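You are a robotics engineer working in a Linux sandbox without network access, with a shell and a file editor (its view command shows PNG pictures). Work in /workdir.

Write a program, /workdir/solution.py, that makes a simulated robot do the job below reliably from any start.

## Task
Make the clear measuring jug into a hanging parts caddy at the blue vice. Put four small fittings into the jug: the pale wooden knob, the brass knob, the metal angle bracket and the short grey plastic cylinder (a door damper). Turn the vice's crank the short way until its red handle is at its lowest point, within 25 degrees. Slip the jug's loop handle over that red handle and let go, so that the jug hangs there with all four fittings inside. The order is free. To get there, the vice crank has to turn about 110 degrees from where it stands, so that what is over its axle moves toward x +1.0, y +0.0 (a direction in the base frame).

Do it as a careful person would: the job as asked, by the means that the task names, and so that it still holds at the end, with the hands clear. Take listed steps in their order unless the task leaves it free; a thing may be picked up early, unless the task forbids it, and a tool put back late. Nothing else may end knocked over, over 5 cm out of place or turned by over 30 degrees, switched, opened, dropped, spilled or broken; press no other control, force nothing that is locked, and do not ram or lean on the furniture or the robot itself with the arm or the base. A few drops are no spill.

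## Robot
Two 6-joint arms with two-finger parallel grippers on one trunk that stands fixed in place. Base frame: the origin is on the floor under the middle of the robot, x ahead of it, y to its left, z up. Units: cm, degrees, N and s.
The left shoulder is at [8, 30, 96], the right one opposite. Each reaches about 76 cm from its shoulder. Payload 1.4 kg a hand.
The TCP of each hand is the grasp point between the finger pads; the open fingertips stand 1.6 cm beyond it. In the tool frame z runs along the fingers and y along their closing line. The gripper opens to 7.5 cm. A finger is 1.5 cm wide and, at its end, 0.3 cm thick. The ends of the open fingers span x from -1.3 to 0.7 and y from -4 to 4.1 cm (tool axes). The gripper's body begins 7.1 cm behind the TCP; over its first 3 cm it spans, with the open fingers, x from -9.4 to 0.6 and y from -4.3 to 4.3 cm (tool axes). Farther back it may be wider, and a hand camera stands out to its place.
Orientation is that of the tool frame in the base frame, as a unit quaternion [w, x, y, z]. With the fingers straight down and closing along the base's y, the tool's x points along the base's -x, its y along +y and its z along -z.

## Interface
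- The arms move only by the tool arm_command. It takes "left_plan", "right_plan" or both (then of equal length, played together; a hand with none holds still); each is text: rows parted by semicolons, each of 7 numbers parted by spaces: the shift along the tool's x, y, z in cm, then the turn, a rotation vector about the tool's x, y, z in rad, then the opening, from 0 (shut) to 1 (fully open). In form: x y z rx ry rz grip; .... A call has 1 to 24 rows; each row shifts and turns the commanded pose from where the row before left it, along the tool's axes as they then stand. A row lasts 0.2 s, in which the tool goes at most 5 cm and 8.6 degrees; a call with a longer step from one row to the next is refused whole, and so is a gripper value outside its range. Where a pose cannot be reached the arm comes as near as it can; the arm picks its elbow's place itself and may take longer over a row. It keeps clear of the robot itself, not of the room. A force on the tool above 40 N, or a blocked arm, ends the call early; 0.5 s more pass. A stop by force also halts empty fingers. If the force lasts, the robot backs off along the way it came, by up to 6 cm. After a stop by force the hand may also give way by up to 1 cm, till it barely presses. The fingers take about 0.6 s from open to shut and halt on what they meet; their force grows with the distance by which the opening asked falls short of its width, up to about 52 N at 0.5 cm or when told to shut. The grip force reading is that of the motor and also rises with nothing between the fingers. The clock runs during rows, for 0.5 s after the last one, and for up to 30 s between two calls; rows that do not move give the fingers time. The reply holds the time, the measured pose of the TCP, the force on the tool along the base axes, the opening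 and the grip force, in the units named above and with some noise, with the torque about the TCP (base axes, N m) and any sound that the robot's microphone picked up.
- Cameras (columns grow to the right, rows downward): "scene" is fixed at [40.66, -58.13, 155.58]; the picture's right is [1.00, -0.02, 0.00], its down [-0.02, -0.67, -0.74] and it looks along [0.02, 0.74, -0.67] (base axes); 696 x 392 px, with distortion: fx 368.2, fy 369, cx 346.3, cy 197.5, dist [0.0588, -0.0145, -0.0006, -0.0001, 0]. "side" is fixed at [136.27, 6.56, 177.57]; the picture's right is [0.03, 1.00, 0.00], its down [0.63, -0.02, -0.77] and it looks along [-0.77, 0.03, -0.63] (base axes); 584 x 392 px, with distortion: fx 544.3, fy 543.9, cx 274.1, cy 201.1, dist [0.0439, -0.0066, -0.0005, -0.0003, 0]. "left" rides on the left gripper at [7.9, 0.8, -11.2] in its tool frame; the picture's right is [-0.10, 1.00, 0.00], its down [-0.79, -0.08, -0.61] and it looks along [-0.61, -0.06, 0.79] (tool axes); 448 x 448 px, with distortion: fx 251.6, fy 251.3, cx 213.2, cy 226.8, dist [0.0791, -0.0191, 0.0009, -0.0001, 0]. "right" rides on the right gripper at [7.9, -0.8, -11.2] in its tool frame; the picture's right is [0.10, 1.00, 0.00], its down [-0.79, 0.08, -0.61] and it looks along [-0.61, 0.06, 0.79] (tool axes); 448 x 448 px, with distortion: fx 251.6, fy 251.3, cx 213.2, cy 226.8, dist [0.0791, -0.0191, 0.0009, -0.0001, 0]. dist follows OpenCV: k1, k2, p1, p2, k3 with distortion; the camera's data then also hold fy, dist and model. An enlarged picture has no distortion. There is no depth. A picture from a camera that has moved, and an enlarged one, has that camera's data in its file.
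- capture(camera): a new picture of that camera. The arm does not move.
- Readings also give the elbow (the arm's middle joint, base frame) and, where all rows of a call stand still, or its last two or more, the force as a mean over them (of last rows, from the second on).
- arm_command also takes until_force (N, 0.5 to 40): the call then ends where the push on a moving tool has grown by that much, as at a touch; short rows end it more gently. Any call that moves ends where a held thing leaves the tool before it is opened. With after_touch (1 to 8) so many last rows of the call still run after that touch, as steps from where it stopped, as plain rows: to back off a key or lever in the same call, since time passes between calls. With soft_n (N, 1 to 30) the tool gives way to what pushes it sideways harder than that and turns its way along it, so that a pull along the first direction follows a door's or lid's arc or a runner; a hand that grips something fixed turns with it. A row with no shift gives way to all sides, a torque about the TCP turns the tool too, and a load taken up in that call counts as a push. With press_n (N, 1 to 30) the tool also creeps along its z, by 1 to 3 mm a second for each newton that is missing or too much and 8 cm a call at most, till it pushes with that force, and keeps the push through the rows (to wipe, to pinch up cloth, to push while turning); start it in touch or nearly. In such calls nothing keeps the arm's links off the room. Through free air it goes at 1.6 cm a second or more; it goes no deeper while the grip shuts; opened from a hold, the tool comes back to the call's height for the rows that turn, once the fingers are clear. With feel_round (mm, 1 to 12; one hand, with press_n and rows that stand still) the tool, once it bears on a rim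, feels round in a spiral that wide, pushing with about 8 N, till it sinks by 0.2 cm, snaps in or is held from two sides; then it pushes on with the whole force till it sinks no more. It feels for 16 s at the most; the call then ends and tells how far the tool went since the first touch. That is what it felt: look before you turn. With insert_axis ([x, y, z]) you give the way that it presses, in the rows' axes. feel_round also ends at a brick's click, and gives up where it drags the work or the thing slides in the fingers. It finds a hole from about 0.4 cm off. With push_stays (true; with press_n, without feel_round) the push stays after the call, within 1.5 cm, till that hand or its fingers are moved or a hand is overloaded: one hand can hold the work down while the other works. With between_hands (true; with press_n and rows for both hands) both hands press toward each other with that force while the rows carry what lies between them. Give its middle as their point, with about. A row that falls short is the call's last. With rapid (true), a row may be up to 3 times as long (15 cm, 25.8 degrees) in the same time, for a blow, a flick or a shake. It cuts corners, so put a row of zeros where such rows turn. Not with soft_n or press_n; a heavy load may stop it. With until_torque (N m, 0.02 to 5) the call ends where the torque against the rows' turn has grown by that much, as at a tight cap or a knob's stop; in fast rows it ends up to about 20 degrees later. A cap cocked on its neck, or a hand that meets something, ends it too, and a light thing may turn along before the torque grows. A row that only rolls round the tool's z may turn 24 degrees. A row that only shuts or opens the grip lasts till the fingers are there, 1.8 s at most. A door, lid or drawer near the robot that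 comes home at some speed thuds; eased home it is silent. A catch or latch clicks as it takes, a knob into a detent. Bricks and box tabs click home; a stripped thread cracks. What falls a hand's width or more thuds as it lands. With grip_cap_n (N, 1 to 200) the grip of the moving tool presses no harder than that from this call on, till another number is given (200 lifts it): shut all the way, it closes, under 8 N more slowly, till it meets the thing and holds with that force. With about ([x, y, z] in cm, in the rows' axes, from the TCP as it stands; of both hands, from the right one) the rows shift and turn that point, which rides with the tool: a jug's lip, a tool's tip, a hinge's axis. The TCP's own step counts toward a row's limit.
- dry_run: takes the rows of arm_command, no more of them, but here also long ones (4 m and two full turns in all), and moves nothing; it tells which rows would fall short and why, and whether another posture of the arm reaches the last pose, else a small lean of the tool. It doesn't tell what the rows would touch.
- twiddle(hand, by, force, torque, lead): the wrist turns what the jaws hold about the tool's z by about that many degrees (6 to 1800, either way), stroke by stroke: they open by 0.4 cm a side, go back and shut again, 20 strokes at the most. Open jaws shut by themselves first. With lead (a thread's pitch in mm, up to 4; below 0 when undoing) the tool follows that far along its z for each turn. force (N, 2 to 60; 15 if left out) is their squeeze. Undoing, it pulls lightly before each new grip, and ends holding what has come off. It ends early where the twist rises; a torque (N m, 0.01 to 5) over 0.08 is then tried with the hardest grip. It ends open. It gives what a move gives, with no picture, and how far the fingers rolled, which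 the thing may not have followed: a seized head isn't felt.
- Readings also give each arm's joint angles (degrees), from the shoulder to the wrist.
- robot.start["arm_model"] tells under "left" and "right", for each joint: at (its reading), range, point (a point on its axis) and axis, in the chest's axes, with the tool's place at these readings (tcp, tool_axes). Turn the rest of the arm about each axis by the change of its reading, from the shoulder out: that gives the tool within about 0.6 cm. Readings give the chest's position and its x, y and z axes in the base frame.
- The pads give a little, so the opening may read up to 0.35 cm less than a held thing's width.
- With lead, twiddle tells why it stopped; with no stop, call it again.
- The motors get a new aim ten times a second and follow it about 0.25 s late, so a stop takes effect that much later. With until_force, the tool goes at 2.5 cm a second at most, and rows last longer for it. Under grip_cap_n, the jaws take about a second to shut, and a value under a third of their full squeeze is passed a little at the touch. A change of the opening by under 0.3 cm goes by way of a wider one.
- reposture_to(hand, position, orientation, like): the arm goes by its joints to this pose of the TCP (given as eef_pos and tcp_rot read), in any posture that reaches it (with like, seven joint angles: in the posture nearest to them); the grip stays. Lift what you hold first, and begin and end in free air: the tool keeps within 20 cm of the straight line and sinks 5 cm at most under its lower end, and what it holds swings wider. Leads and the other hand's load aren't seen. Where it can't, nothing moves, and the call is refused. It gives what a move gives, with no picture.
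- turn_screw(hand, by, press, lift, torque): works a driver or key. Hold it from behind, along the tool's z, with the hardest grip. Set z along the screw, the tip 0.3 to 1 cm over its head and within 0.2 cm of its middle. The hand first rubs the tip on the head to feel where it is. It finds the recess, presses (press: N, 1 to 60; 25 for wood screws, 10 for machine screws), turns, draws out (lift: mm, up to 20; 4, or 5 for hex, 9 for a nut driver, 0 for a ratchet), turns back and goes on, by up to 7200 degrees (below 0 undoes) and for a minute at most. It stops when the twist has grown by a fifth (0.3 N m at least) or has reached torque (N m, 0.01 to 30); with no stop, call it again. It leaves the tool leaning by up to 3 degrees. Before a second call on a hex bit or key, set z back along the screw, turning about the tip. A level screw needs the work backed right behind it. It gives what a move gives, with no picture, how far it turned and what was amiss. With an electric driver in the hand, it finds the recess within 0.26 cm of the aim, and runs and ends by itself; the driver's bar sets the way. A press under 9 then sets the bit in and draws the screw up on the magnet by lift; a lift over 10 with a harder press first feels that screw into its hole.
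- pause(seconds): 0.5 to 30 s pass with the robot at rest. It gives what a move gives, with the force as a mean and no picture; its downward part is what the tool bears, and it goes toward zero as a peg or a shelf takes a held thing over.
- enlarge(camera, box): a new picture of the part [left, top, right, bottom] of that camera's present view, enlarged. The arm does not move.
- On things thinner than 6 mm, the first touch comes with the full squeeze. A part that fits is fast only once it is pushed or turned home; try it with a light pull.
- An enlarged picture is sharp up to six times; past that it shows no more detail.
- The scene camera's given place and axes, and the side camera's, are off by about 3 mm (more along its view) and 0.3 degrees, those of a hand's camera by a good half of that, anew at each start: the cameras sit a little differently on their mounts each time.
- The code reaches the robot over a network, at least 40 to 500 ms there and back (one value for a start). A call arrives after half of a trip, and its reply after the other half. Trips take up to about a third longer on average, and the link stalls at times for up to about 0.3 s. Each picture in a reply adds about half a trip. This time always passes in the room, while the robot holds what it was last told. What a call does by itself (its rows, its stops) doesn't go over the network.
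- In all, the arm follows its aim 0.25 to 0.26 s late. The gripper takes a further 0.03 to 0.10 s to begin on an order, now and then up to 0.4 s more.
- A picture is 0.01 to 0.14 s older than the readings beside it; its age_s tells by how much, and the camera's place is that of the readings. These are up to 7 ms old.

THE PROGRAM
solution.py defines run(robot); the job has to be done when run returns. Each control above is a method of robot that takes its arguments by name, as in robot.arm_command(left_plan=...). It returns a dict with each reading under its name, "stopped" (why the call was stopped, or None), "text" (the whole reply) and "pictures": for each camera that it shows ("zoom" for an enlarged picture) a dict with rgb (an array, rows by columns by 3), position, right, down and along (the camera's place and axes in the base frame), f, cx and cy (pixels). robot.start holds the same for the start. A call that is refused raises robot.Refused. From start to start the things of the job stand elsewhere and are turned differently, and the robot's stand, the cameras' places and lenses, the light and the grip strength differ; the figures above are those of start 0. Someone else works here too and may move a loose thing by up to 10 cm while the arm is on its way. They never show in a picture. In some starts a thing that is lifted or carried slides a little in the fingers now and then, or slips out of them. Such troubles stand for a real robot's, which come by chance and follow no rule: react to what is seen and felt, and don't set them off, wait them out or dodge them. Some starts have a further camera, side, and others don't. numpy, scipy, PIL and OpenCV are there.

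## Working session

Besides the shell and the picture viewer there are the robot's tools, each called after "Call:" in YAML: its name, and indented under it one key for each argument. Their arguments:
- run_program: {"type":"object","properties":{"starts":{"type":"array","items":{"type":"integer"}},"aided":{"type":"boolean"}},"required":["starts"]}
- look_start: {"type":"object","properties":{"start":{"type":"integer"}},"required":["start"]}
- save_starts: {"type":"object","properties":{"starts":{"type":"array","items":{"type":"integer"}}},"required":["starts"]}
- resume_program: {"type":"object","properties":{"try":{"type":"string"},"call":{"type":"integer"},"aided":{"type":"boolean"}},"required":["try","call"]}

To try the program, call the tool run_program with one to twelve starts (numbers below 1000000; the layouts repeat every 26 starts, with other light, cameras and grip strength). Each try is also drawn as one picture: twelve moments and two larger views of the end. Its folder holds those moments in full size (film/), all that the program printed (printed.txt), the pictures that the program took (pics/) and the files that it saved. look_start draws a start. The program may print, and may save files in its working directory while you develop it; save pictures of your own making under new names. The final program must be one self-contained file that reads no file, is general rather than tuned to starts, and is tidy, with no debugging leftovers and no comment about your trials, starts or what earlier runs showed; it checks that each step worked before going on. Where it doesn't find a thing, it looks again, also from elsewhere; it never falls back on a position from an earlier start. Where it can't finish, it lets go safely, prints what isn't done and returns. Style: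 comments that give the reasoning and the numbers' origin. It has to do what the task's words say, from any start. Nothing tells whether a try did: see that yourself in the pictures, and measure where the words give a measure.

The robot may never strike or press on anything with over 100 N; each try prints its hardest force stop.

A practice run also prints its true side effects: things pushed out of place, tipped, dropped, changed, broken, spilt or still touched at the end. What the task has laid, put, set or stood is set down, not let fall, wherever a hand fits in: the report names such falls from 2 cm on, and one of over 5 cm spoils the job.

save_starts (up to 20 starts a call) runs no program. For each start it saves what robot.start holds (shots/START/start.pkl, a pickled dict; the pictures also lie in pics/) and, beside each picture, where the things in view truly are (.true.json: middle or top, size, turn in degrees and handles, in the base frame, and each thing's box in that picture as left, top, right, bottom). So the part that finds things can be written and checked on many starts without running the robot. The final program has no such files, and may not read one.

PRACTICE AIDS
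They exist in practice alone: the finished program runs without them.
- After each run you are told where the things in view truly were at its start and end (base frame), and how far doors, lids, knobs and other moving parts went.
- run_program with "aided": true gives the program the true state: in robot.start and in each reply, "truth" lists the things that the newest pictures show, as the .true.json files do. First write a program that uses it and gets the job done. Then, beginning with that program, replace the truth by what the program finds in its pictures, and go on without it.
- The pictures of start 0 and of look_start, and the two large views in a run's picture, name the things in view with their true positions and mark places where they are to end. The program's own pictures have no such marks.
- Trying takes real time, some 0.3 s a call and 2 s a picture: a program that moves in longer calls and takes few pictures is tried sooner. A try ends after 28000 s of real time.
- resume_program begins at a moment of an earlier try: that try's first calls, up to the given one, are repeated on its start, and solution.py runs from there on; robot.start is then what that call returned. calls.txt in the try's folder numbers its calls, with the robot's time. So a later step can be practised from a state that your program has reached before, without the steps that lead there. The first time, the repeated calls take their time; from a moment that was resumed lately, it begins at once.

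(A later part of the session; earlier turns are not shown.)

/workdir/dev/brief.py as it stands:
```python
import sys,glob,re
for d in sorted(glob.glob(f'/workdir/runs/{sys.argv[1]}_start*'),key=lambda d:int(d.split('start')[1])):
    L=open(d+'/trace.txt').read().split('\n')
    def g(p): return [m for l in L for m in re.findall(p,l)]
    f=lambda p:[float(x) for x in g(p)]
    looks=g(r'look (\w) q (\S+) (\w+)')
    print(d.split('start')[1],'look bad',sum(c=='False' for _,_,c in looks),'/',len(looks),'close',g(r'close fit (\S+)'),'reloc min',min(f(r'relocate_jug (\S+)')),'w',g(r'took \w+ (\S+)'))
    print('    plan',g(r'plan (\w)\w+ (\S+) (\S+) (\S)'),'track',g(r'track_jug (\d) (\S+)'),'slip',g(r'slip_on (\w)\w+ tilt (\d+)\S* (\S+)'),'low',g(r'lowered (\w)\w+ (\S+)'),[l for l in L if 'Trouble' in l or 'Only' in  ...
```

Call:
run_program:
  starts: [27,34,38,39,41,42,44,45,46,47,48,49]
  aided: true

```text
start 27: the program ran to its end; ended at 376 s after 193 calls; force stops 0; side effects: none; picture: runs/015_start27/film.png
truly, at the start (base frame, cm): door knob middle [50.5, 6.3, 87.3], turned -99.0 degrees; measuring jug middle [59.7, 48.4, 93.2], turned 75.0 degrees; angle bracket middle [49.8, 15.4, 88.0], turned 122.0 degrees; door damper middle [48.9, 19.9, 86.7], turned -180.0 degrees; door knob middle [61.4, 27.0, 87.3], turned -66.0 degrees; vice crank middle [62.4, -5.1, 91.7], turned to 70.0 degrees (shut -900.0, open 1350.0); vice jaw middle [61.0, 3.9, 95.4], slid to 0.16 (shut -2.0, open 3.0)
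truly, at the end (base frame, cm): door knob middle [63.5, -4.5, 71.5], turned 121.0 degrees; measuring jug middle [61.5, -6.8, 77.4], turned -2.0 degrees; angle bracket middle [61.6, -6.3, 72.6], turned -22.0 degrees; door damper middle [64.2, -6.4, 71.4], turned 161.0 degrees; door knob middle [63.5, -8.7, 71.0], turned -59.0 degrees; vice crank middle [61.3, -5.1, 89.7], turned to 169.9 degrees (shut -900.0, open 1350.0)
truly, parts that move: vice crank turns from -900 (shut) to 1350 (open) degrees: 70 at the start, 70 to 170.2 on the way, 169.9 at the end; vice jaw slides from -20 (shut) to 30 (open) mm: 1.6 at the start, 1.6 to 3.8 on the way, 3.8 at the end; handle drawer slides from 0 (shut) to 400 (open) mm: 0 at the start, 0 to 0 on the way, 0 at the end; borer switch slides from 0 (shut) to 14 (open) mm: 0 at the start, 0 to 0 on the way, 0 at the end; edging drawer slides from 0 (shut) to 400 (open) mm: 0 at the start, 0 to 0 on the way, 0 at the end
376 Done.

start 34: the program ran to its end; ended at 449 s after 212 calls; force stops 0; side effects: none; picture: runs/015_start34/film.png
truly, at the start (base frame, cm): door knob middle [48.1, -14.3, 87.3], turned -165.0 degrees; measuring jug middle [56.0, 25.9, 93.2], turned -71.0 degrees; angle bracket middle [48.0, -3.5, 88.0], turned -74.0 degrees; door damper middle [48.9, 1.0, 86.7], turned -180.0 degrees; door knob middle [48.5, 5.8, 87.3], turned 90.0 degrees; vice crank middle [62.4, -25.1, 91.7], turned to 70.0 degrees (shut -900.0, open 1350.0); vice jaw middle [61.0, -16.1, 95.4], slid to 0.16 (shut -2.0, open 3.0)
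truly, at the end (base frame, cm): door knob middle [60.7, -26.2, 70.0], turned -105.0 degrees; measuring jug middle [59.9, -26.7, 77.4], turned 0.0 degrees; angle bracket middle [61.9, -23.8, 71.8], turned 65.0 degrees; door damper middle [62.9, -29.5, 71.8], turned -16.0 degrees; door knob middle [63.5, -27.3, 73.1], turned -138.0 degrees; vice crank middle [61.0, -25.1, 89.7], turned to 179.0 degrees (shut -900.0, open 1350.0); vice jaw middle [61.0, -15.9, 95.4], slid to 0.4 (shut -2.0, open 3.0)
truly, parts that move: vice crank turns from -900 (shut) to 1350 (open) degrees: 70 at the start, 70 to 179.7 on the way, 179 at the end; vice jaw slides from -20 (shut) to 30 (open) mm: 1.6 at the start, 1.6 to 4 on the way, 4 at the end; handle drawer slides from 0 (shut) to 400 (open) mm: 0 at the start, 0 to 0 on the way, 0 at the end; borer switch slides from 0 (shut) to 14 (open) mm: 0 at the start, 0 to 0 on the way, 0 at the end
449 Done.

start 38: the program ran to its end; ended at 436 s after 200 calls; force stops 0; side effects: none; picture: runs/015_start38/film.png
truly, at the start (base frame, cm): door knob middle [50.2, 7.5, 87.3], turned -64.0 degrees; measuring jug middle [60.8, 34.7, 93.2], turned -64.0 degrees; angle bracket middle [48.2, 16.2, 88.0], turned -48.0 degrees; door damper middle [48.9, 21.3, 86.7], turned -180.0 degrees; door knob middle [47.7, 26.9, 87.3], turned -42.0 degrees; vice crank middle [62.4, -5.1, 91.7], turned to 70.0 degrees (shut -900.0, open 1350.0); vice jaw middle [61.0, 3.9, 95.4], slid to 0.16 (shut -2.0, open 3.0)
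truly, at the end (base frame, cm): door knob middle [61.9, -8.4, 70.6], turned -48.0 degrees; measuring jug middle [60.6, -7.1, 77.4], turned 1.0 degrees; angle bracket middle [62.2, -5.2, 72.0], turned 180.0 degrees; door damper middle [64.6, -9.4, 72.7], turned -141.0 degrees; door knob middle [64.9, -5.6, 73.8], turned -143.0 degrees; vice crank middle [61.1, -5.1, 89.7], turned to 174.2 degrees (shut -900.0, open 1350.0)
truly, parts that move: vice crank turns from -900 (shut) to 1350 (open) degrees: 70 at the start, 70 to 174.6 on the way, 174.2 at the end; vice jaw slides from -20 (shut) to 30 (open) mm: 1.6 at the start, 1.6 to 3.9 on the way, 3.9 at the end; handle drawer slides from 0 (shut) to 400 (open) mm: 0 at the start, 0 to 0 on the way, 0 at the end; borer switch slides from 0 (shut) to 14 (open) mm: 0 at the start, 0 to 0 on the way, 0 at the end
436 Done.

start 39: the program ran to its end; ended at 386 s after 208 calls; force stops 0; side effects: none; picture: runs/015_start39/film.png
truly, at the start (base frame, cm): door knob middle [36.2, 45.9, 87.3], turned 17.0 degrees; measuring jug middle [36.9, 80.2, 93.2], turned 107.0 degrees; angle bracket middle [34.8, 57.1, 88.0], turned 169.0 degrees; door damper middle [43.3, 65.9, 86.7], turned -166.0 degrees; door knob middle [33.5, 66.5, 87.3], turned 90.0 degrees; vice crank middle [47.4, 34.9, 91.7], turned to 70.0 degrees (shut -900.0, open 1350.0); vice jaw middle [46.0, 43.9, 95.4], slid to 0.16 (shut -2.0, open 3.0)
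truly, at the end (base frame, cm): door knob middle [46.4, 34.2, 70.5], turned -1.0 degrees; measuring jug middle [45.2, 32.9, 77.4], turned 9.0 degrees; angle bracket middle [48.2, 35.5, 73.8], turned -172.0 degrees; door damper middle [48.4, 35.3, 72.6], turned 140.0 degrees; door knob middle [46.7, 31.8, 70.4], turned -20.0 degrees; vice crank middle [46.0, 34.9, 89.7], turned to 179.2 degrees (shut -900.0, open 1350.0); vice jaw middle [46.0, 44.1, 95.4], slid to 0.4 (shut -2.0, open 3.0)
truly, parts that move: vice crank turns from -900 (shut) to 1350 (open) degrees: 70 at the start, 70 to 181.2 on the way, 179.2 at the end; vice jaw slides from -20 (shut) to 30 (open) mm: 1.6 at the start, 1.6 to 4 on the way, 4 at the end; handle drawer slides from 0 (shut) to 400 (open) mm: 0 at the start, 0 to 0 on the way, 0 at the end; borer switch slides from 0 (shut) to 14 (open) mm: 0 at the start, 0 to 0 on the way, 0 at the end; edging drawer slides from 0 (shut) to 400 (open) mm: 0 at the start, 0 to 0 on the way, 0 at the end
386 Done.

start 41: the program ran to its end; ended at 364 s after 187 calls; force stops 0; side effects: none; picture: runs/015_start41/film.png
truly, at the start (base frame, cm): door knob middle [48.5, 0.1, 87.3], turned 14.0 degrees; measuring jug middle [55.1, 35.9, 93.2], turned 59.0 degrees; angle bracket middle [47.9, 8.1, 88.0], turned 131.0 degrees; door damper middle [55.6, 15.1, 86.7], turned 3.0 degrees; door knob middle [53.3, 19.8, 87.3], turned 130.0 degrees; vice crank middle [62.4, -15.1, 91.7], turned to 70.0 degrees (shut -900.0, open 1350.0); vice jaw middle [61.0, -6.1, 95.4], slid to 0.16 (shut -2.0, open 3.0)
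truly, at the end (base frame, cm): door knob middle [64.1, -14.8, 71.9], turned 180.0 degrees; measuring jug middle [60.9, -17.0, 77.4], turned -11.0 degrees; angle bracket middle [62.0, -16.5, 70.0], turned 104.0 degrees; door damper middle [63.6, -15.3, 73.5], turned -165.0 degrees; door knob middle [63.0, -19.4, 71.3], turned -45.0 degrees; vice crank middle [61.1, -15.1, 89.7], turned to 175.8 degrees (shut -900.0, open 1350.0)
truly, parts that move: vice crank turns from -900 (shut) to 1350 (open) degrees: 70 at the start, 70 to 175.8 on the way, 175.8 at the end; vice jaw slides from -20 (shut) to 30 (open) mm: 1.6 at the start, 1.6 to 3.9 on the way, 3.9 at the end; handle drawer slides from 0 (shut) to 400 (open) mm: 0 at the start, 0 to 0 on the way, 0 at the end; borer switch slides from 0 (shut) to 14 (open) mm: 0 at the start, 0 to 0 on the way, 0 at the end; edging drawer slides from 0 (shut) to 400 (open) mm: 0 at the start, 0 to 0 on the way, 0 at the end
72 Trouble: the fingers do not hold the second knob
364 Done.

start 42: the program ran to its end; ended at 300 s after 143 calls; force stops 0; side effects: none; picture: runs/015_start42/film.png
truly, at the start (base frame, cm): door knob middle [51.4, 9.3, 87.3], turned 119.0 degrees; measuring jug middle [75.3, 25.5, 93.2], turned -56.0 degrees; angle bracket middle [55.6, 14.3, 88.0], turned -73.0 degrees; door damper middle [58.5, 17.6, 86.7], turned 135.0 degrees; door knob middle [61.6, 21.3, 87.3], turned 45.0 degrees; vice crank middle [51.1, -8.8, 91.7], turned to 70.0 degrees (shut -900.0, open 1350.0); vice jaw middle [56.5, -1.5, 95.4], slid to 0.16 (shut -2.0, open 3.0); bar handle middle [73.8, 16.2, 69.5], turned -134.0 degrees
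truly, at the end (base frame, cm): door knob middle [77.2, 24.7, 87.6], turned 140.0 degrees; measuring jug middle [76.3, 25.2, 93.2], turned -55.0 degrees; angle bracket middle [76.4, 28.6, 88.4], turned -94.0 degrees; door damper middle [75.9, 23.3, 88.9], turned -180.0 degrees; door knob middle [73.4, 26.0, 87.7], turned 71.0 degrees; vice crank middle [50.2, -7.8, 89.7], turned to 179.1 degrees (shut -900.0, open 1350.0)
truly, parts that move: vice crank turns from -900 (shut) to 1350 (open) degrees: 70 at the start, 70 to 179.1 on the way, 179.1 at the end; vice jaw slides from -20 (shut) to 30 (open) mm: 1.6 at the start, 1.6 to 4 on the way, 4 at the end; handle drawer slides from 0 (shut) to 400 (open) mm: 0 at the start, 0 to 0 on the way, 0 at the end; borer switch slides from 0 (shut) to 14 (open) mm: 0 at the start, 0 to 0 on the way, 0 at the end
274 Trouble: no hand can take the jug
274 Trouble: no hand can take the jug
274 Trouble: no hand can take the jug
274 Trouble: no hand can take the jug
274 Trouble: no hand can take the jug
300 Not done: the jug is not seen to hang on the crank.

start 44: the program ran to its end; ended at 366 s after 189 calls; force stops 0; side effects: none; picture: runs/015_start44/film.png
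truly, at the start (base frame, cm): door knob middle [46.5, 0.9, 87.3], turned 84.0 degrees; measuring jug middle [47.6, 42.4, 93.2], turned 157.0 degrees; angle bracket middle [50.5, 22.4, 88.0], turned -72.0 degrees; door damper middle [42.3, 16.2, 86.7], turned -159.0 degrees; door knob middle [43.5, 21.0, 87.3], turned 90.0 degrees; vice crank middle [57.4, -10.1, 91.7], turned to 70.0 degrees (shut -900.0, open 1350.0); vice jaw middle [56.0, -1.1, 95.4], slid to 0.16 (shut -2.0, open 3.0)
truly, at the end (base frame, cm): door knob middle [57.2, -13.8, 70.4], turned 164.0 degrees; measuring jug middle [55.7, -12.1, 77.4], turned 2.0 degrees; angle bracket middle [59.3, -12.8, 73.6], turned 4.0 degrees; door damper middle [59.7, -9.5, 72.6], turned -13.0 degrees; door knob middle [57.1, -11.5, 70.4], turned 20.0 degrees; vice crank middle [56.1, -10.1, 89.7], turned to 174.5 degrees (shut -900.0, open 1350.0)
truly, parts that move: vice crank turns from -900 (shut) to 1350 (open) degrees: 70 at the start, 70 to 174.6 on the way, 174.5 at the end; vice jaw slides from -20 (shut) to 30 (open) mm: 1.6 at the start, 1.6 to 3.9 on the way, 3.9 at the end; handle drawer slides from 0 (shut) to 400 (open) mm: 0 at the start, 0 to 0 on the way, 0 at the end; borer switch slides from 0 (shut) to 14 (open) mm: 0 at the start, 0 to 0 on the way, 0 at the end
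366 Done.

start 45: the program ran to its end; ended at 334 s after 178 calls; force stops 0; side effects: none; picture: runs/015_start45/film.png
truly, at the start (base frame, cm): door knob middle [51.0, 6.2, 87.3], turned -52.0 degrees; measuring jug middle [65.1, 28.6, 93.2], turned -9.0 degrees; angle bracket middle [49.0, 14.5, 88.0], turned 90.0 degrees; door damper middle [48.9, 19.7, 86.7], turned -180.0 degrees; door knob middle [48.5, 24.5, 87.3], turned 90.0 degrees; vice crank middle [62.4, -5.1, 91.7], turned to 70.0 degrees (shut -900.0, open 1350.0); vice jaw middle [61.0, 3.9, 95.4], slid to 0.16 (shut -2.0, open 3.0)
truly, at the end (base frame, cm): door knob middle [62.0, -6.3, 70.6], turned -118.0 degrees; measuring jug middle [61.2, -6.9, 77.4], turned -2.0 degrees; angle bracket middle [62.7, -7.5, 71.5], turned -108.0 degrees; door damper middle [64.7, -5.0, 72.1], turned -29.0 degrees; door knob middle [62.7, -8.6, 71.6], turned -134.0 degrees; vice crank middle [61.2, -5.1, 89.7], turned to 172.4 degrees (shut -900.0, open 1350.0)
truly, parts that move: vice crank turns from -900 (shut) to 1350 (open) degrees: 70 at the start, 70 to 172.7 on the way, 172.4 at the end; vice jaw slides from -20 (shut) to 30 (open) mm: 1.6 at the start, 1.6 to 3.8 on the way, 3.8 at the end; handle drawer slides from 0 (shut) to 400 (open) mm: 0 at the start, 0 to 0 on the way, 0 at the end; borer switch slides from 0 (shut) to 14 (open) mm: 0 at the start, 0 to 0 on the way, 0 at the end
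334 Done.

start 46: the program ran to its end; ended at 378 s after 169 calls; force stops 0; side effects: none; picture: runs/015_start46/film.png
truly, at the start (base frame, cm): door knob middle [50.7, 10.8, 87.3], turned 165.0 degrees; measuring jug middle [62.9, 43.3, 93.2], turned 11.0 degrees; angle bracket middle [48.4, 18.9, 88.0], turned -125.0 degrees; door damper middle [51.6, 23.9, 86.7], turned -180.0 degrees; door knob middle [57.1, 30.7, 87.3], turned -117.0 degrees; vice crank middle [62.4, -5.1, 91.7], turned to 70.0 degrees (shut -900.0, open 1350.0); vice jaw middle [61.0, 3.9, 95.4], slid to 0.16 (shut -2.0, open 3.0)
truly, at the end (base frame, cm): door knob middle [62.9, -5.0, 71.5], turned -48.0 degrees; measuring jug middle [60.9, -7.4, 77.4], turned 3.0 degrees; angle bracket middle [63.4, -5.3, 72.7], turned -124.0 degrees; door damper middle [61.2, -9.3, 71.3], turned -35.0 degrees; door knob middle [62.1, -7.4, 70.0], turned -167.0 degrees; vice crank middle [61.2, -5.1, 89.7], turned to 173.9 degrees (shut -900.0, open 1350.0)
truly, parts that move: vice crank turns from -900 (shut) to 1350 (open) degrees: 70 at the start, 70 to 174.5 on the way, 173.9 at the end; vice jaw slides from -20 (shut) to 30 (open) mm: 1.6 at the start, 1.6 to 3.9 on the way, 3.9 at the end; handle drawer slides from 0 (shut) to 400 (open) mm: 0 at the start, 0 to 0 on the way, 0 at the end; borer switch slides from 0 (shut) to 14 (open) mm: 0 at the start, 0 to 0 on the way, 0 at the end; edging drawer slides from 0 (shut) to 400 (open) mm: 0 at the start, 0 to 0 on the way, 0 at the end
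377 Done.

start 47: the program ran to its end; ended at 407 s after 203 calls; force stops 0; side effects: none; picture: runs/015_start47/film.png
truly, at the start (base frame, cm): door knob middle [50.2, 10.6, 87.3], turned -179.0 degrees; measuring jug middle [61.1, 40.3, 93.2], turned -153.0 degrees; angle bracket middle [49.6, 15.3, 88.0], turned 5.0 degrees; door damper middle [52.5, 22.2, 86.7], turned -91.0 degrees; door knob middle [57.2, 27.3, 87.3], turned 60.0 degrees; vice crank middle [62.4, -5.1, 91.7], turned to 70.0 degrees (shut -900.0, open 1350.0); vice jaw middle [61.0, 3.9, 95.4], slid to 0.16 (shut -2.0, open 3.0)
truly, at the end (base frame, cm): door knob middle [65.7, -7.2, 74.7], turned -118.0 degrees; measuring jug middle [60.7, -6.5, 77.4], turned -10.0 degrees; angle bracket middle [62.4, -7.9, 73.5], turned -162.0 degrees; door damper middle [63.7, -9.5, 74.7], turned -92.0 degrees; door knob middle [62.1, -7.2, 70.4], turned -154.0 degrees; vice crank middle [61.1, -5.1, 89.7], turned to 175.1 degrees (shut -900.0, open 1350.0)
truly, parts that move: vice crank turns from -900 (shut) to 1350 (open) degrees: 70 at the start, 70 to 175.2 on the way, 175.1 at the end; vice jaw slides from -20 (shut) to 30 (open) mm: 1.6 at the start, 1.6 to 3.9 on the way, 3.9 at the end; handle drawer slides from 0 (shut) to 400 (open) mm: 0 at the start, 0 to 0 on the way, 0 at the end; borer switch slides from 0 (shut) to 14 (open) mm: 0 at the start, 0 to 0 on the way, 0 at the end; edging drawer slides from 0 (shut) to 400 (open) mm: 0 at the start, 0 to 0 on the way, 0 at the end
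407 Done.

start 48: the program ran to its end; ended at 516 s after 229 calls; force stops 0; side effects: none; picture: runs/015_start48/film.png
truly, at the start (base frame, cm): door knob middle [49.8, 9.2, 87.3], turned 65.0 degrees; measuring jug middle [60.3, 38.1, 93.2], turned -85.0 degrees; angle bracket middle [49.0, 14.7, 88.0], turned 90.0 degrees; door damper middle [52.0, 23.9, 86.7], turned -110.0 degrees; door knob middle [48.2, 31.8, 87.3], turned 54.0 degrees; vice crank middle [62.4, -5.1, 91.7], turned to 70.0 degrees (shut -900.0, open 1350.0); vice jaw middle [61.0, 3.9, 95.4], slid to 0.16 (shut -2.0, open 3.0)
truly, at the end (base frame, cm): door knob middle [65.2, -6.7, 74.1], turned -108.0 degrees; measuring jug middle [60.6, -7.4, 77.4], turned -4.0 degrees; angle bracket middle [63.0, -10.6, 72.3], turned -122.0 degrees; door damper middle [63.2, -7.7, 71.1], turned -16.0 degrees; door knob middle [63.1, -5.1, 71.5], turned -121.0 degrees; vice crank middle [61.1, -5.1, 89.7], turned to 174.3 degrees (shut -900.0, open 1350.0)
truly, parts that move: vice crank turns from -900 (shut) to 1350 (open) degrees: 70 at the start, 70 to 174.6 on the way, 174.3 at the end; vice jaw slides from -20 (shut) to 30 (open) mm: 1.6 at the start, 1.6 to 3.9 on the way, 3.9 at the end; handle drawer slides from 0 (shut) to 400 (open) mm: 0 at the start, 0 to 0 on the way, 0 at the end; borer switch slides from 0 (shut) to 14 (open) mm: 0 at the start, 0 to 0 on the way, 0 at the end
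188 Trouble: the bracket is not where it was
516 Done.

start 49: the program ran to its end; ended at 418 s after 203 calls; force stops 0; side effects: none; picture: runs/015_start49/film.png
truly, at the start (base frame, cm): door knob middle [50.4, 6.6, 87.3], turned 165.0 degrees; measuring jug middle [54.9, 40.8, 93.2], turned 149.0 degrees; angle bracket middle [48.3, 15.4, 88.0], turned 73.0 degrees; door damper middle [48.9, 20.7, 86.7], turned -180.0 degrees; door knob middle [48.5, 25.5, 87.3], turned 90.0 degrees; vice crank middle [62.4, -5.1, 91.7], turned to 70.0 degrees (shut -900.0, open 1350.0); vice jaw middle [61.0, 3.9, 95.4], slid to 0.16 (shut -2.0, open 3.0); bar handle middle [70.3, 22.0, 69.5], turned 33.0 degrees
truly, at the end (base frame, cm): door knob middle [62.1, -8.3, 70.3], turned 91.0 degrees; measuring jug middle [60.9, -7.3, 77.4], turned 3.0 degrees; angle bracket middle [62.1, -8.9, 73.2], turned 141.0 degrees; door damper middle [65.6, -7.2, 73.6], turned -24.0 degrees; door knob middle [63.0, -5.1, 71.2], turned 83.0 degrees; vice crank middle [61.2, -5.1, 89.7], turned to 172.8 degrees (shut -900.0, open 1350.0)
truly, parts that move: vice crank turns from -900 (shut) to 1350 (open) degrees: 70 at the start, 70 to 173.2 on the way, 172.8 at the end; vice jaw slides from -20 (shut) to 30 (open) mm: 1.6 at the start, 1.6 to 3.8 on the way, 3.8 at the end; handle drawer slides from 0 (shut) to 400 (open) mm: 0 at the start, 0 to 0 on the way, 0 at the end; borer switch slides from 0 (shut) to 14 (open) mm: 0 at the start, 0 to 0 on the way, 0 at the end
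418 Done.
```

```bash
cd /workdir && ls && ls runs | tail -30 && wc -l src/*.py && python3 dev/brief.py 015 | tail -120
```

```text
__pycache__
dev
mk.sh
mont.py
pics
runs
shots
solution.py
src
src_012
start0
summ.py
v
013_start19
013_start21
013_start22
013_start23
013_start24
013_start8
014_start26
014_start28
014_start29
014_start30
014_start31
014_start32
014_start33
014_start35
014_start36
014_start37
014_start40
014_start43
015_start27
015_start34
015_start38
015_start39
015_start41
015_start42
015_start44
015_start45
015_start46
015_start47
015_start48
015_start49
   171 src/a_geom.py
   266 src/b_shapes.py
   215 src/c_view.py
   113 src/d1_vice.py
   182 src/d2_things.py
   372 src/e_arm.py
   201 src/f_job.py
   506 src/g_steps.py
    74 src/z_log.py
  2100 total
27 look bad 6 / 21 close ['0.91', '0.82', '0.97', '0.87'] reloc min 0.7 w ['1.25', '1.29', '1.48', '0.15', '0.49']
    plan [('l', '-130', '50', 'N')] track [('3', '0.62'), ('3', '0.62'), ('3', '0.64'), ('3', '0.71')] slip [('T', '45', '0.38')] low [('T', '-0.02')] []
34 look bad 3 / 22 close ['0.91', '0.79', '0.72', '0.94'] reloc min 0.43 w ['1.25', '1.25', '2.87', '1.48', '0.38', '0.67']
    plan [('l', '133', '40', '['), ('l', '133', '40', '['), ('r', '-55', '50', 'N')] track [('3', '0.61'), ('3', '0.66'), ('3', '0.68')] slip [('T', '35', '0.67')] low [('T', '-0.12')] []
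38 look bad 4 / 20 close ['0.80', '0.85', '0.86', '0.93'] reloc min 0.69 w ['1.25', '1.27', '0.15', '1.48', '0.44', '0.55']
    plan [('l', '-58', '40', '['), ('l', '-118', '40', 'N')] track [('3', '0.54'), ('3', '0.67'), ('3', '0.63')] slip [('T', '50', '0.55')] low [('T', '-0.04')] []
39 look bad 6 / 21 close ['0.89', '0.85', '0.89', '0.86'] reloc min 0.65 w ['1.26', '1.23', '2.91', '1.48', '0.62', '0.42']
    plan [('l', '85', '50', '['), ('l', '-58', '40', 'N')] track [('2', '0.75'), ('2', '0.69'), ('2', '0.70')] slip [('T', '40', '0.39')] low [('T', '-0.10')] []
41 look bad 3 / 21 close ['0.87', '0.87', '0.84', '0.84', '0.98'] reloc min 0.77 w ['1.29', '1.26', '2.91', '1.48', '0.45']
    plan [('l', '-130', '50', 'N')] track [('2', '0.73'), ('2', '0.67'), ('2', '0.67'), ('2', '0.69')] slip [('T', '35', '0.45')] low [('T', '-0.01')] [' 72 Trouble: the fingers do not hold the second knob']
42 look bad 5 / 16 close ['0.92', '0.91', '0.77', '0.95'] reloc min 0.48 w ['1.25', '1.27', '0.15', '1.50']
    plan [] track [] slip [] low [] ['274 Trouble: no hand can take the jug', '274 Trouble: no hand can take the jug', '274 Trouble: no hand can take the jug', '274 Trouble: no hand can take the jug', '274 Trouble: no hand can take the jug', '300 Not done: the jug is not seen to hang on the crank.']
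44 look bad 4 / 21 close ['0.86', '0.93', '0.85', '0.78'] reloc min 0.81 w ['1.27', '1.48', '0.16', '1.25', '0.42', '0.39']
    plan [('l', '137', '40', '['), ('l', '-137', '30', 'N')] track [('3', '0.71'), ('3', '0.69'), ('3', '0.70')] slip [('T', '50', '0.39')] low [('T', '0.03')] []
45 look bad 2 / 19 close ['0.84', '0.96', '0.85', '0.83'] reloc min 0.66 w ['1.25', '1.49', '2.91', '1.25', '0.53']
    plan [('l', '-118', '40', 'N')] track [('3', '0.70'), ('3', '0.67'), ('3', '0.71')] slip [('T', '50', '0.48')] low [('T', '0.01')] []
46 look bad 5 / 18 close ['0.90', '0.88', '0.99', '0.88'] reloc min 0.78 w ['1.26', '2.90', '1.50', '1.23', '0.49']
    plan [('l', '-103', '40', 'N')] track [('2', '0.71'), ('2', '0.66'), ('2', '0.64')] slip [('T', '50', '0.49')] low [('T', '-0.03')] []
47 look bad 5 / 20 close ['0.85', '0.84', '0.89', '0.90'] reloc min 0.55 w ['1.26', '1.26', '2.89', '1.53', '0.61', '0.54']
    plan [('l', '50', '50', '['), ('l', '-73', '40', 'N')] track [('3', '0.73'), ('3', '0.59'), ('3', '0.59')] slip [('T', '50', '0.54')] low [('T', '-0.03')] []
48 look bad 4 / 25 close ['0.89', '0.83', '0.12', '0.70', '0.91', '0.86'] reloc min 0.42 w ['1.26', '1.28', '1.52', '0.16', '0.50', '0.48']
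    plan [('l', '-40', '50', '['), ('l', '-40', '50', '['), ('l', '-88', '40', 'N')] track [('3', '0.65'), ('3', '0.60'), ('3', '0.56')] slip [('T', '50', '0.48')] low [('T', '-0.03')] ['188 Trouble: the bracket is not where it was']
49 look bad 6 / 20 close ['0.80', '0.94', '0.82', '0.71'] reloc min 0.71 w ['1.26', '1.49', '1.26', '2.89', '0.40', '0.43']
    plan [('l', '152', '40', '['), ('l', '-103', '40', 'N')] track [('3', '0.71'), ('3', '0.63'), ('3', '0.59')] slip [('T', '50', '0.43')] low [('T', '-0.03')] []
```

```bash
cd /workdir && cat src/f_job.py
```

```text
# ---------------------------------------------------------------- planning

TORSO = [box(-14, 14, -40, 40, 78, 91), box(-10, 5, -7, 7, 0, 170)]      # in the base frame
HOVER = 5.5                             # height over a grip from which the hand looks again
OFF_THE_PEG = shift(-2.2, 0, -2.5)      # where the hand comes from and goes to at the crank
RIM_OPENING = 3.6                       # leaves 1.6 cm of play on either side of the jug's wall
# The peg's centre in the jug's frame: midway between wall and handle while it
# slides in, and in the handle's corner once the jug hangs.
PEG_SLOT, PEG_SEAT = np.array([7.25, 0, 10.3]), np.array([7.95, 0, 11.75])
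HANG_Y = -5.0                           # where along the peg the handle is to rest
HANG_TILT = 50.0                        # at this the filled jug's weight is under the peg


def rim_grips():
    """Tool poses in the jug's frame that pinch its wall, clear of handle and spout."""
    around, flip, tilt = grid(np.r_[45:151:15, -150:-44:15], (90, -90), range(0, 71, 10))
    # As deep as the gripper's rails allow, which come down on the rim as the hand tilts.
    height = JUG_HEIGHT - np.interp(tilt, (50, 70), (1.7, 0.5))
    flare = math.degrees(math.atan2(JUG_RIM - JUG_FOOT, JUG_HEIGHT))
    # The triangle of finger that overlaps the wall is to touch it with its middle.
    ahead = np.interp(tilt, (0, 50, 70), (-1.2, 0.5, 1.0))
    return (turn(Z, around) @ shift(jug_radius(height) - JUG_WALL / 2, 0, height) @ turn(Y, flare)
            @ turn(Z, flip) @ shift(ahead) @ turn(Y, -tilt) @ DOWN)


def shallowness(grips):
    """A hand tilted by over 50 degrees has less of the jug's wall between its fingers."""
    return (130 - slant(grips)).clip(0) / 25


def comfort(free, gap, enough):
    """0 for poses with ample joint leeway and clearance, down to -inf for unusable ones."""
    merit = np.minimum(free, 15) / 15 + np.minimum(gap, 2.5 * enough) / (2.5 * enough) - 2
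    # Tight ones are a last resort.
    merit -= (6 - free).clip(0) / 2.5 + 4 * (1 - gap / enough).clip(0)
    return np.where((free > LEAST_LEEWAY) & (gap > enough / 2), merit, -np.inf)


class Workplace:
    """What is known to stand where, and the plans that follow from it."""

    def __init__(self, robot, arms, bench):
        self.robot, self.arms, self.bench = robot, arms, bench
        for arm in arms:
            arm.base = inv(bench)
        self.fixed = VICE + BOLTS + ROOM + [BENCH_TOP] + [
            Solid(carry(inv(bench), part)) for part in TORSO]
        self.crank = CRANK_START
        self.jug = None                 # its pose, once found
        self.fittings = {}              # those found on the bench, by name
        self.poor_grips = []            # those with which hanging the jug has failed

    def other(self, arm):
        return self.arms[1 - self.arms.index(arm)]

    def obstacles(self, arm=None, crank=True, jug=True, but=None):
        """What stands in an arm's way; with no arm given, the other one is taken to make room."""
        found = self.fixed + (self.other(arm).as_obstacles() if arm else [])
        if crank:
            found += crank_solids(self.crank)
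        if jug and self.jug is not None:
            found += jug_obstacles(self.jug)
        elif jug:
            # Until the jug is found it may stand anywhere beyond the vice.
            found.append(Solid(box(BENCH_FRONT - 4, BENCH_BACK, 25, BENCH_WALL, 0, JUG_HEIGHT)))
        return found + [solid for name, fitting in self.fittings.items() if name != but
                        for solid in fitting.solids]

    def crank_stroke(self, arm):
        """Merit and tool poses of the best stroke that pushes the peg round to the bottom.

        The shut fingers' straight edge pushes; the hand tips down as the peg
        sinks, so that the edge keeps facing roughly along the peg's path.
        """
        angles = np.linspace(self.crank, 180, 9)
        first, last, skew, y = grid(range(40, 91, 10), range(25, 66, 10), range(-50, 51, 10), (-7, -6))
        tilt = np.linspace(first, last, len(angles), axis=1)
        tools = (shift(*np.moveaxis(peg_spot(angles, y[:, None]), -1, 0)) @ turn(Y, -tilt) @ DOWN
                 @ turn(X, skew[:, None]) @ shift(-FINGER_EDGE - PEG_RADIUS, 0, 0.6))
        rest = self.obstacles(crank=False)
        merit = comfort(*arm.assess(tools[:, [0, -1]] @ OFF_THE_PEG, rest, 0), 0.7)
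        for k, angle in enumerate(angles):
            stage = arm.assess(tools[:, k:k + 1], rest + crank_solids(angle)[:-1], 0)
            merit = np.minimum(merit, comfort(*stage, 0.7))
        merit -= np.abs(180 - angles - tilt).max(1) / 40 + np.abs(skew) / 100
        return merit.max(), tools[merit.argmax()]

    def fitting_grip(self, arm, fitting):
        """The best pinch on a fitting: merit, tool pose, opening to come with, width to hold."""
        # The fingertips may go nearer to the bench than to anything else.
        obstacles = [o for o in self.obstacles(arm, but=fitting.name) if o is not BENCH_TOP]
        obstacles.append(Solid(BENCH_TOP.points - [0, 0, 0.8]))
        best = (-np.inf, None, None, None)
        for rank, (x, y, height, closing, width, most_lean) in enumerate(fitting.rest.grips):
            closing, flip, tilt, lean = grid(closing, (90, -90), range(-20, 46, 5),
                                             np.linspace(-most_lean, most_lean, 5))
            aims = turn(Z, closing + flip) @ turn(X, lean) @ turn(Y, -tilt) @ DOWN
            pad = spot(aims @ shift(-0.2, 0, FINGERTIP - 0.7))
            tips = np.concatenate([finger_points(FINGER_RIM[3:5], width, s) for s in (1, -1)])
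            lowest = carry(aims, tips)[..., Z].min(1)
            tools = fitting.pose @ shift(x - pad[:, X], y - pad[:, Y], height - lowest) @ aims
            stages = shift(z=np.array([0, 3, HOVER])) @ tools[:, None]
            for play in (2.0, 1.3) if width < 5 else (1.3,):
                merit = comfort(*arm.assess(stages, obstacles, width + play, NO_LOAD), 0.45)
                # A thin plate hardly shows in the opening, and a wide grip needs room in the jug.
                merit -= np.abs(lean) / 25 + np.abs(tilt - 15) / 60 + (2 - play)
                merit -= 0.4 * (width < 1) + width / 10 + 0.1 * rank
                if merit.max() > best[0]:
                    best = merit.max(), tools[merit.argmax()], width + play, width
        return best

    def way_in(self, arm, opening, load):
        """Tool poses over the jug and as deep in it as the hand goes, or None if out of reach."""
        middle, obstacles = spot(self.jug), self.obstacles(arm)
        low, high = np.array([(-4, -4, 9, 0, -35, -100, 0), (4, 4, 17, 75, 35, 100, 0.7)])
        trials = RANDOM.uniform(low, high, (20000, 7))
        # Each round tries variations of the best trials of the one before.
        for _ in range(4):
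            x, y, z, tilt, swing, roll, slope = trials.T
            outward = turn(Z, heading(middle - arm.shoulder()) + swing)
            deep = shift(middle[X] + x, middle[Y] + y, z) @ outward @ turn(Y, -tilt) @ DOWN @ turn(Z, roll)
            out = (outward @ turn(Y, -slope * tilt))[:, :3, Z]
            out *= ((JUG_HEIGHT + HOVER - z) / out[:, Z])[:, None]
            stages = shift(*np.moveaxis(out[:, None] * np.linspace(1, 0, 6)[:, None], -1, 0)) @ deep[:, None]
            held = carry(inv(self.jug) @ deep, load[:, :3])
            inside = (length(held[..., :2]).max(1) < JUG_FOOT - 0.8) & (held[..., Z].min(1) < JUG_HEIGHT - 0.5)
            usable = np.nonzero(inside & (leeway(arm.solve(stages[:, ::5])).min(1) > 5))[0][:250]
            if not len(usable):
                return None
            free, gap = arm.assess(stages[usable], obstacles, opening, load)
            merit = free.clip(None, 15) / 15 + 4 * gap.clip(None, 1.2) - z[usable] / 2
            best = trials[usable[np.argsort(-merit)[:10]]]
            varied = best + RANDOM.normal(0, (high - low) / 20, (80, *best.shape))
            trials = np.r_[best, varied.reshape(-1, 7).clip(low, high)]
        return stages[usable[merit.argmax()], ::5] if gap[merit.argmax()] > 0.8 else None

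    def hanging_poses(self, tilt, yaw):
        """Jug poses (... x 3): beside the peg's tip, slid on, and seated."""
        pegs = peg_spot(self.crank, np.array([PEG_TIP - 4.3, HANG_Y, HANG_Y]))
        return (shift(*pegs.T) @ turn(Z, yaw[..., None]) @ turn(Y, -tilt[..., None])
                @ shift(*-np.array([PEG_SLOT, PEG_SLOT, PEG_SEAT]).T))

    def ways_to_hang(self, arm, grips):
        """For each grip the merit and the jug poses of the best way to hang the jug with it."""
        tilt, yaw = grid(np.arange(HANG_TILT - 30, HANG_TILT + 6, 5), (-8, 0, 8))
        poses = self.hanging_poses(tilt, yaw)
        # A fourth stage is the open hand drawn out along the jug's axis.
        tools = np.concatenate([poses, poses[:, -1:] @ shift(z=HOVER)], 1) @ grips[:, None, None]
        free, gap = arm.assess(tools.reshape(-1, 4, 4, 4), self.obstacles(jug=False), RIM_OPENING, NO_LOAD)
        merit = comfort(free, gap, 1.0).reshape(len(grips), -1)
        merit -= np.abs(HANG_TILT - tilt) / 20 + ((HANG_TILT - tilt) / 35) ** 2 + np.abs(yaw) / 25
        return merit.max(1), poses[merit.argmax(1)]

    def pinch_merits(self, arm, jugs, grips):
        """Merits (jug poses x grips) of taking or leaving the standing jug."""
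        tools = shift(z=np.array([0, HOVER])) @ (jugs[:, None] @ grips)[:, :, None]
        free, gap = arm.assess(tools.reshape(-1, 2, 4, 4), self.obstacles(jug=False), RIM_OPENING, NO_LOAD)
        return comfort(free, gap, 1.2).reshape(len(jugs), -1) - shallowness(grips)

    def jug_places(self):
        """Random poses in which the jug would stand free on the bench, most near its front."""
        back, along, yaw = RANDOM.uniform(0, 1, (3, 3000))
        places = stand(BENCH_FRONT + JUG_FOOT + 0.3 + 16 * back ** 3, 30 + 28 * along ** 2, 360 * yaw)
        balls = jug_balls()
        free = clearance(carry(places, balls[:, :3]), balls[:, 3], VICE + ROOM[1:]) > 1.5
        for fitting in self.fittings.values():
            # The hand still has to get at it.
            free &= length(spot(places) - spot(fitting.pose)) > 17
        return places[free][:500]

    def plan_jug(self, hang=True):
        """What to do next with the jug: arm, grip, and a place to stand it or None to hang it.

        Where the handle points the wrong way for any grip that could also hang
        the jug, it is first stood elsewhere. Each such move counts against a plan.
        """
        grips = rim_grips()
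        hanging = np.array([self.ways_to_hang(arm, grips)[0] for arm in self.arms])
        # The tilted jug twists in a shallow grip, and the more the farther that is from the handle.
        hanging -= 2 * shallowness(grips) + (np.abs(heading(spot(grips))) - 90).clip(0) / 150
        for poor in self.poor_grips:
            hanging -= 1.5 * (length(spot(grips) - spot(poor)) < 2)
        take = np.array([self.pinch_merits(arm, self.jug[None], grips)[0] for arm in self.arms])
        direct = take + hanging if hang else np.full(take.shape, -np.inf)
        total, places = direct, self.jug_places()
        if direct.max() < -1.2 and len(places):
            leave = np.array([self.pinch_merits(arm, places, grips) for arm in self.arms])
            reach = np.min([length(spot(places) - arm.shoulder()) for arm in self.arms], axis=0)
            onward, cost = hanging, 1.0 + (reach - max(reach.min(), 45)).clip(0) / 15
            for _ in range(3):
                worth = (leave + onward[:, None]).max((0, 2)) - cost
                by_place = leave + worth[:, None]
                onward = np.maximum(hanging, by_place.max(1))
            total = np.maximum(direct, take + by_place.max(1))
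        if not np.isfinite(total.max()):
            raise Trouble("no hand can take the jug")
        a, g = np.unravel_index(total.argmax(), total.shape)
        place = None if total[a, g] == direct[a, g] else places[by_place[a, :, g].argmax()]
        return self.arms[a], grips[g], place
```

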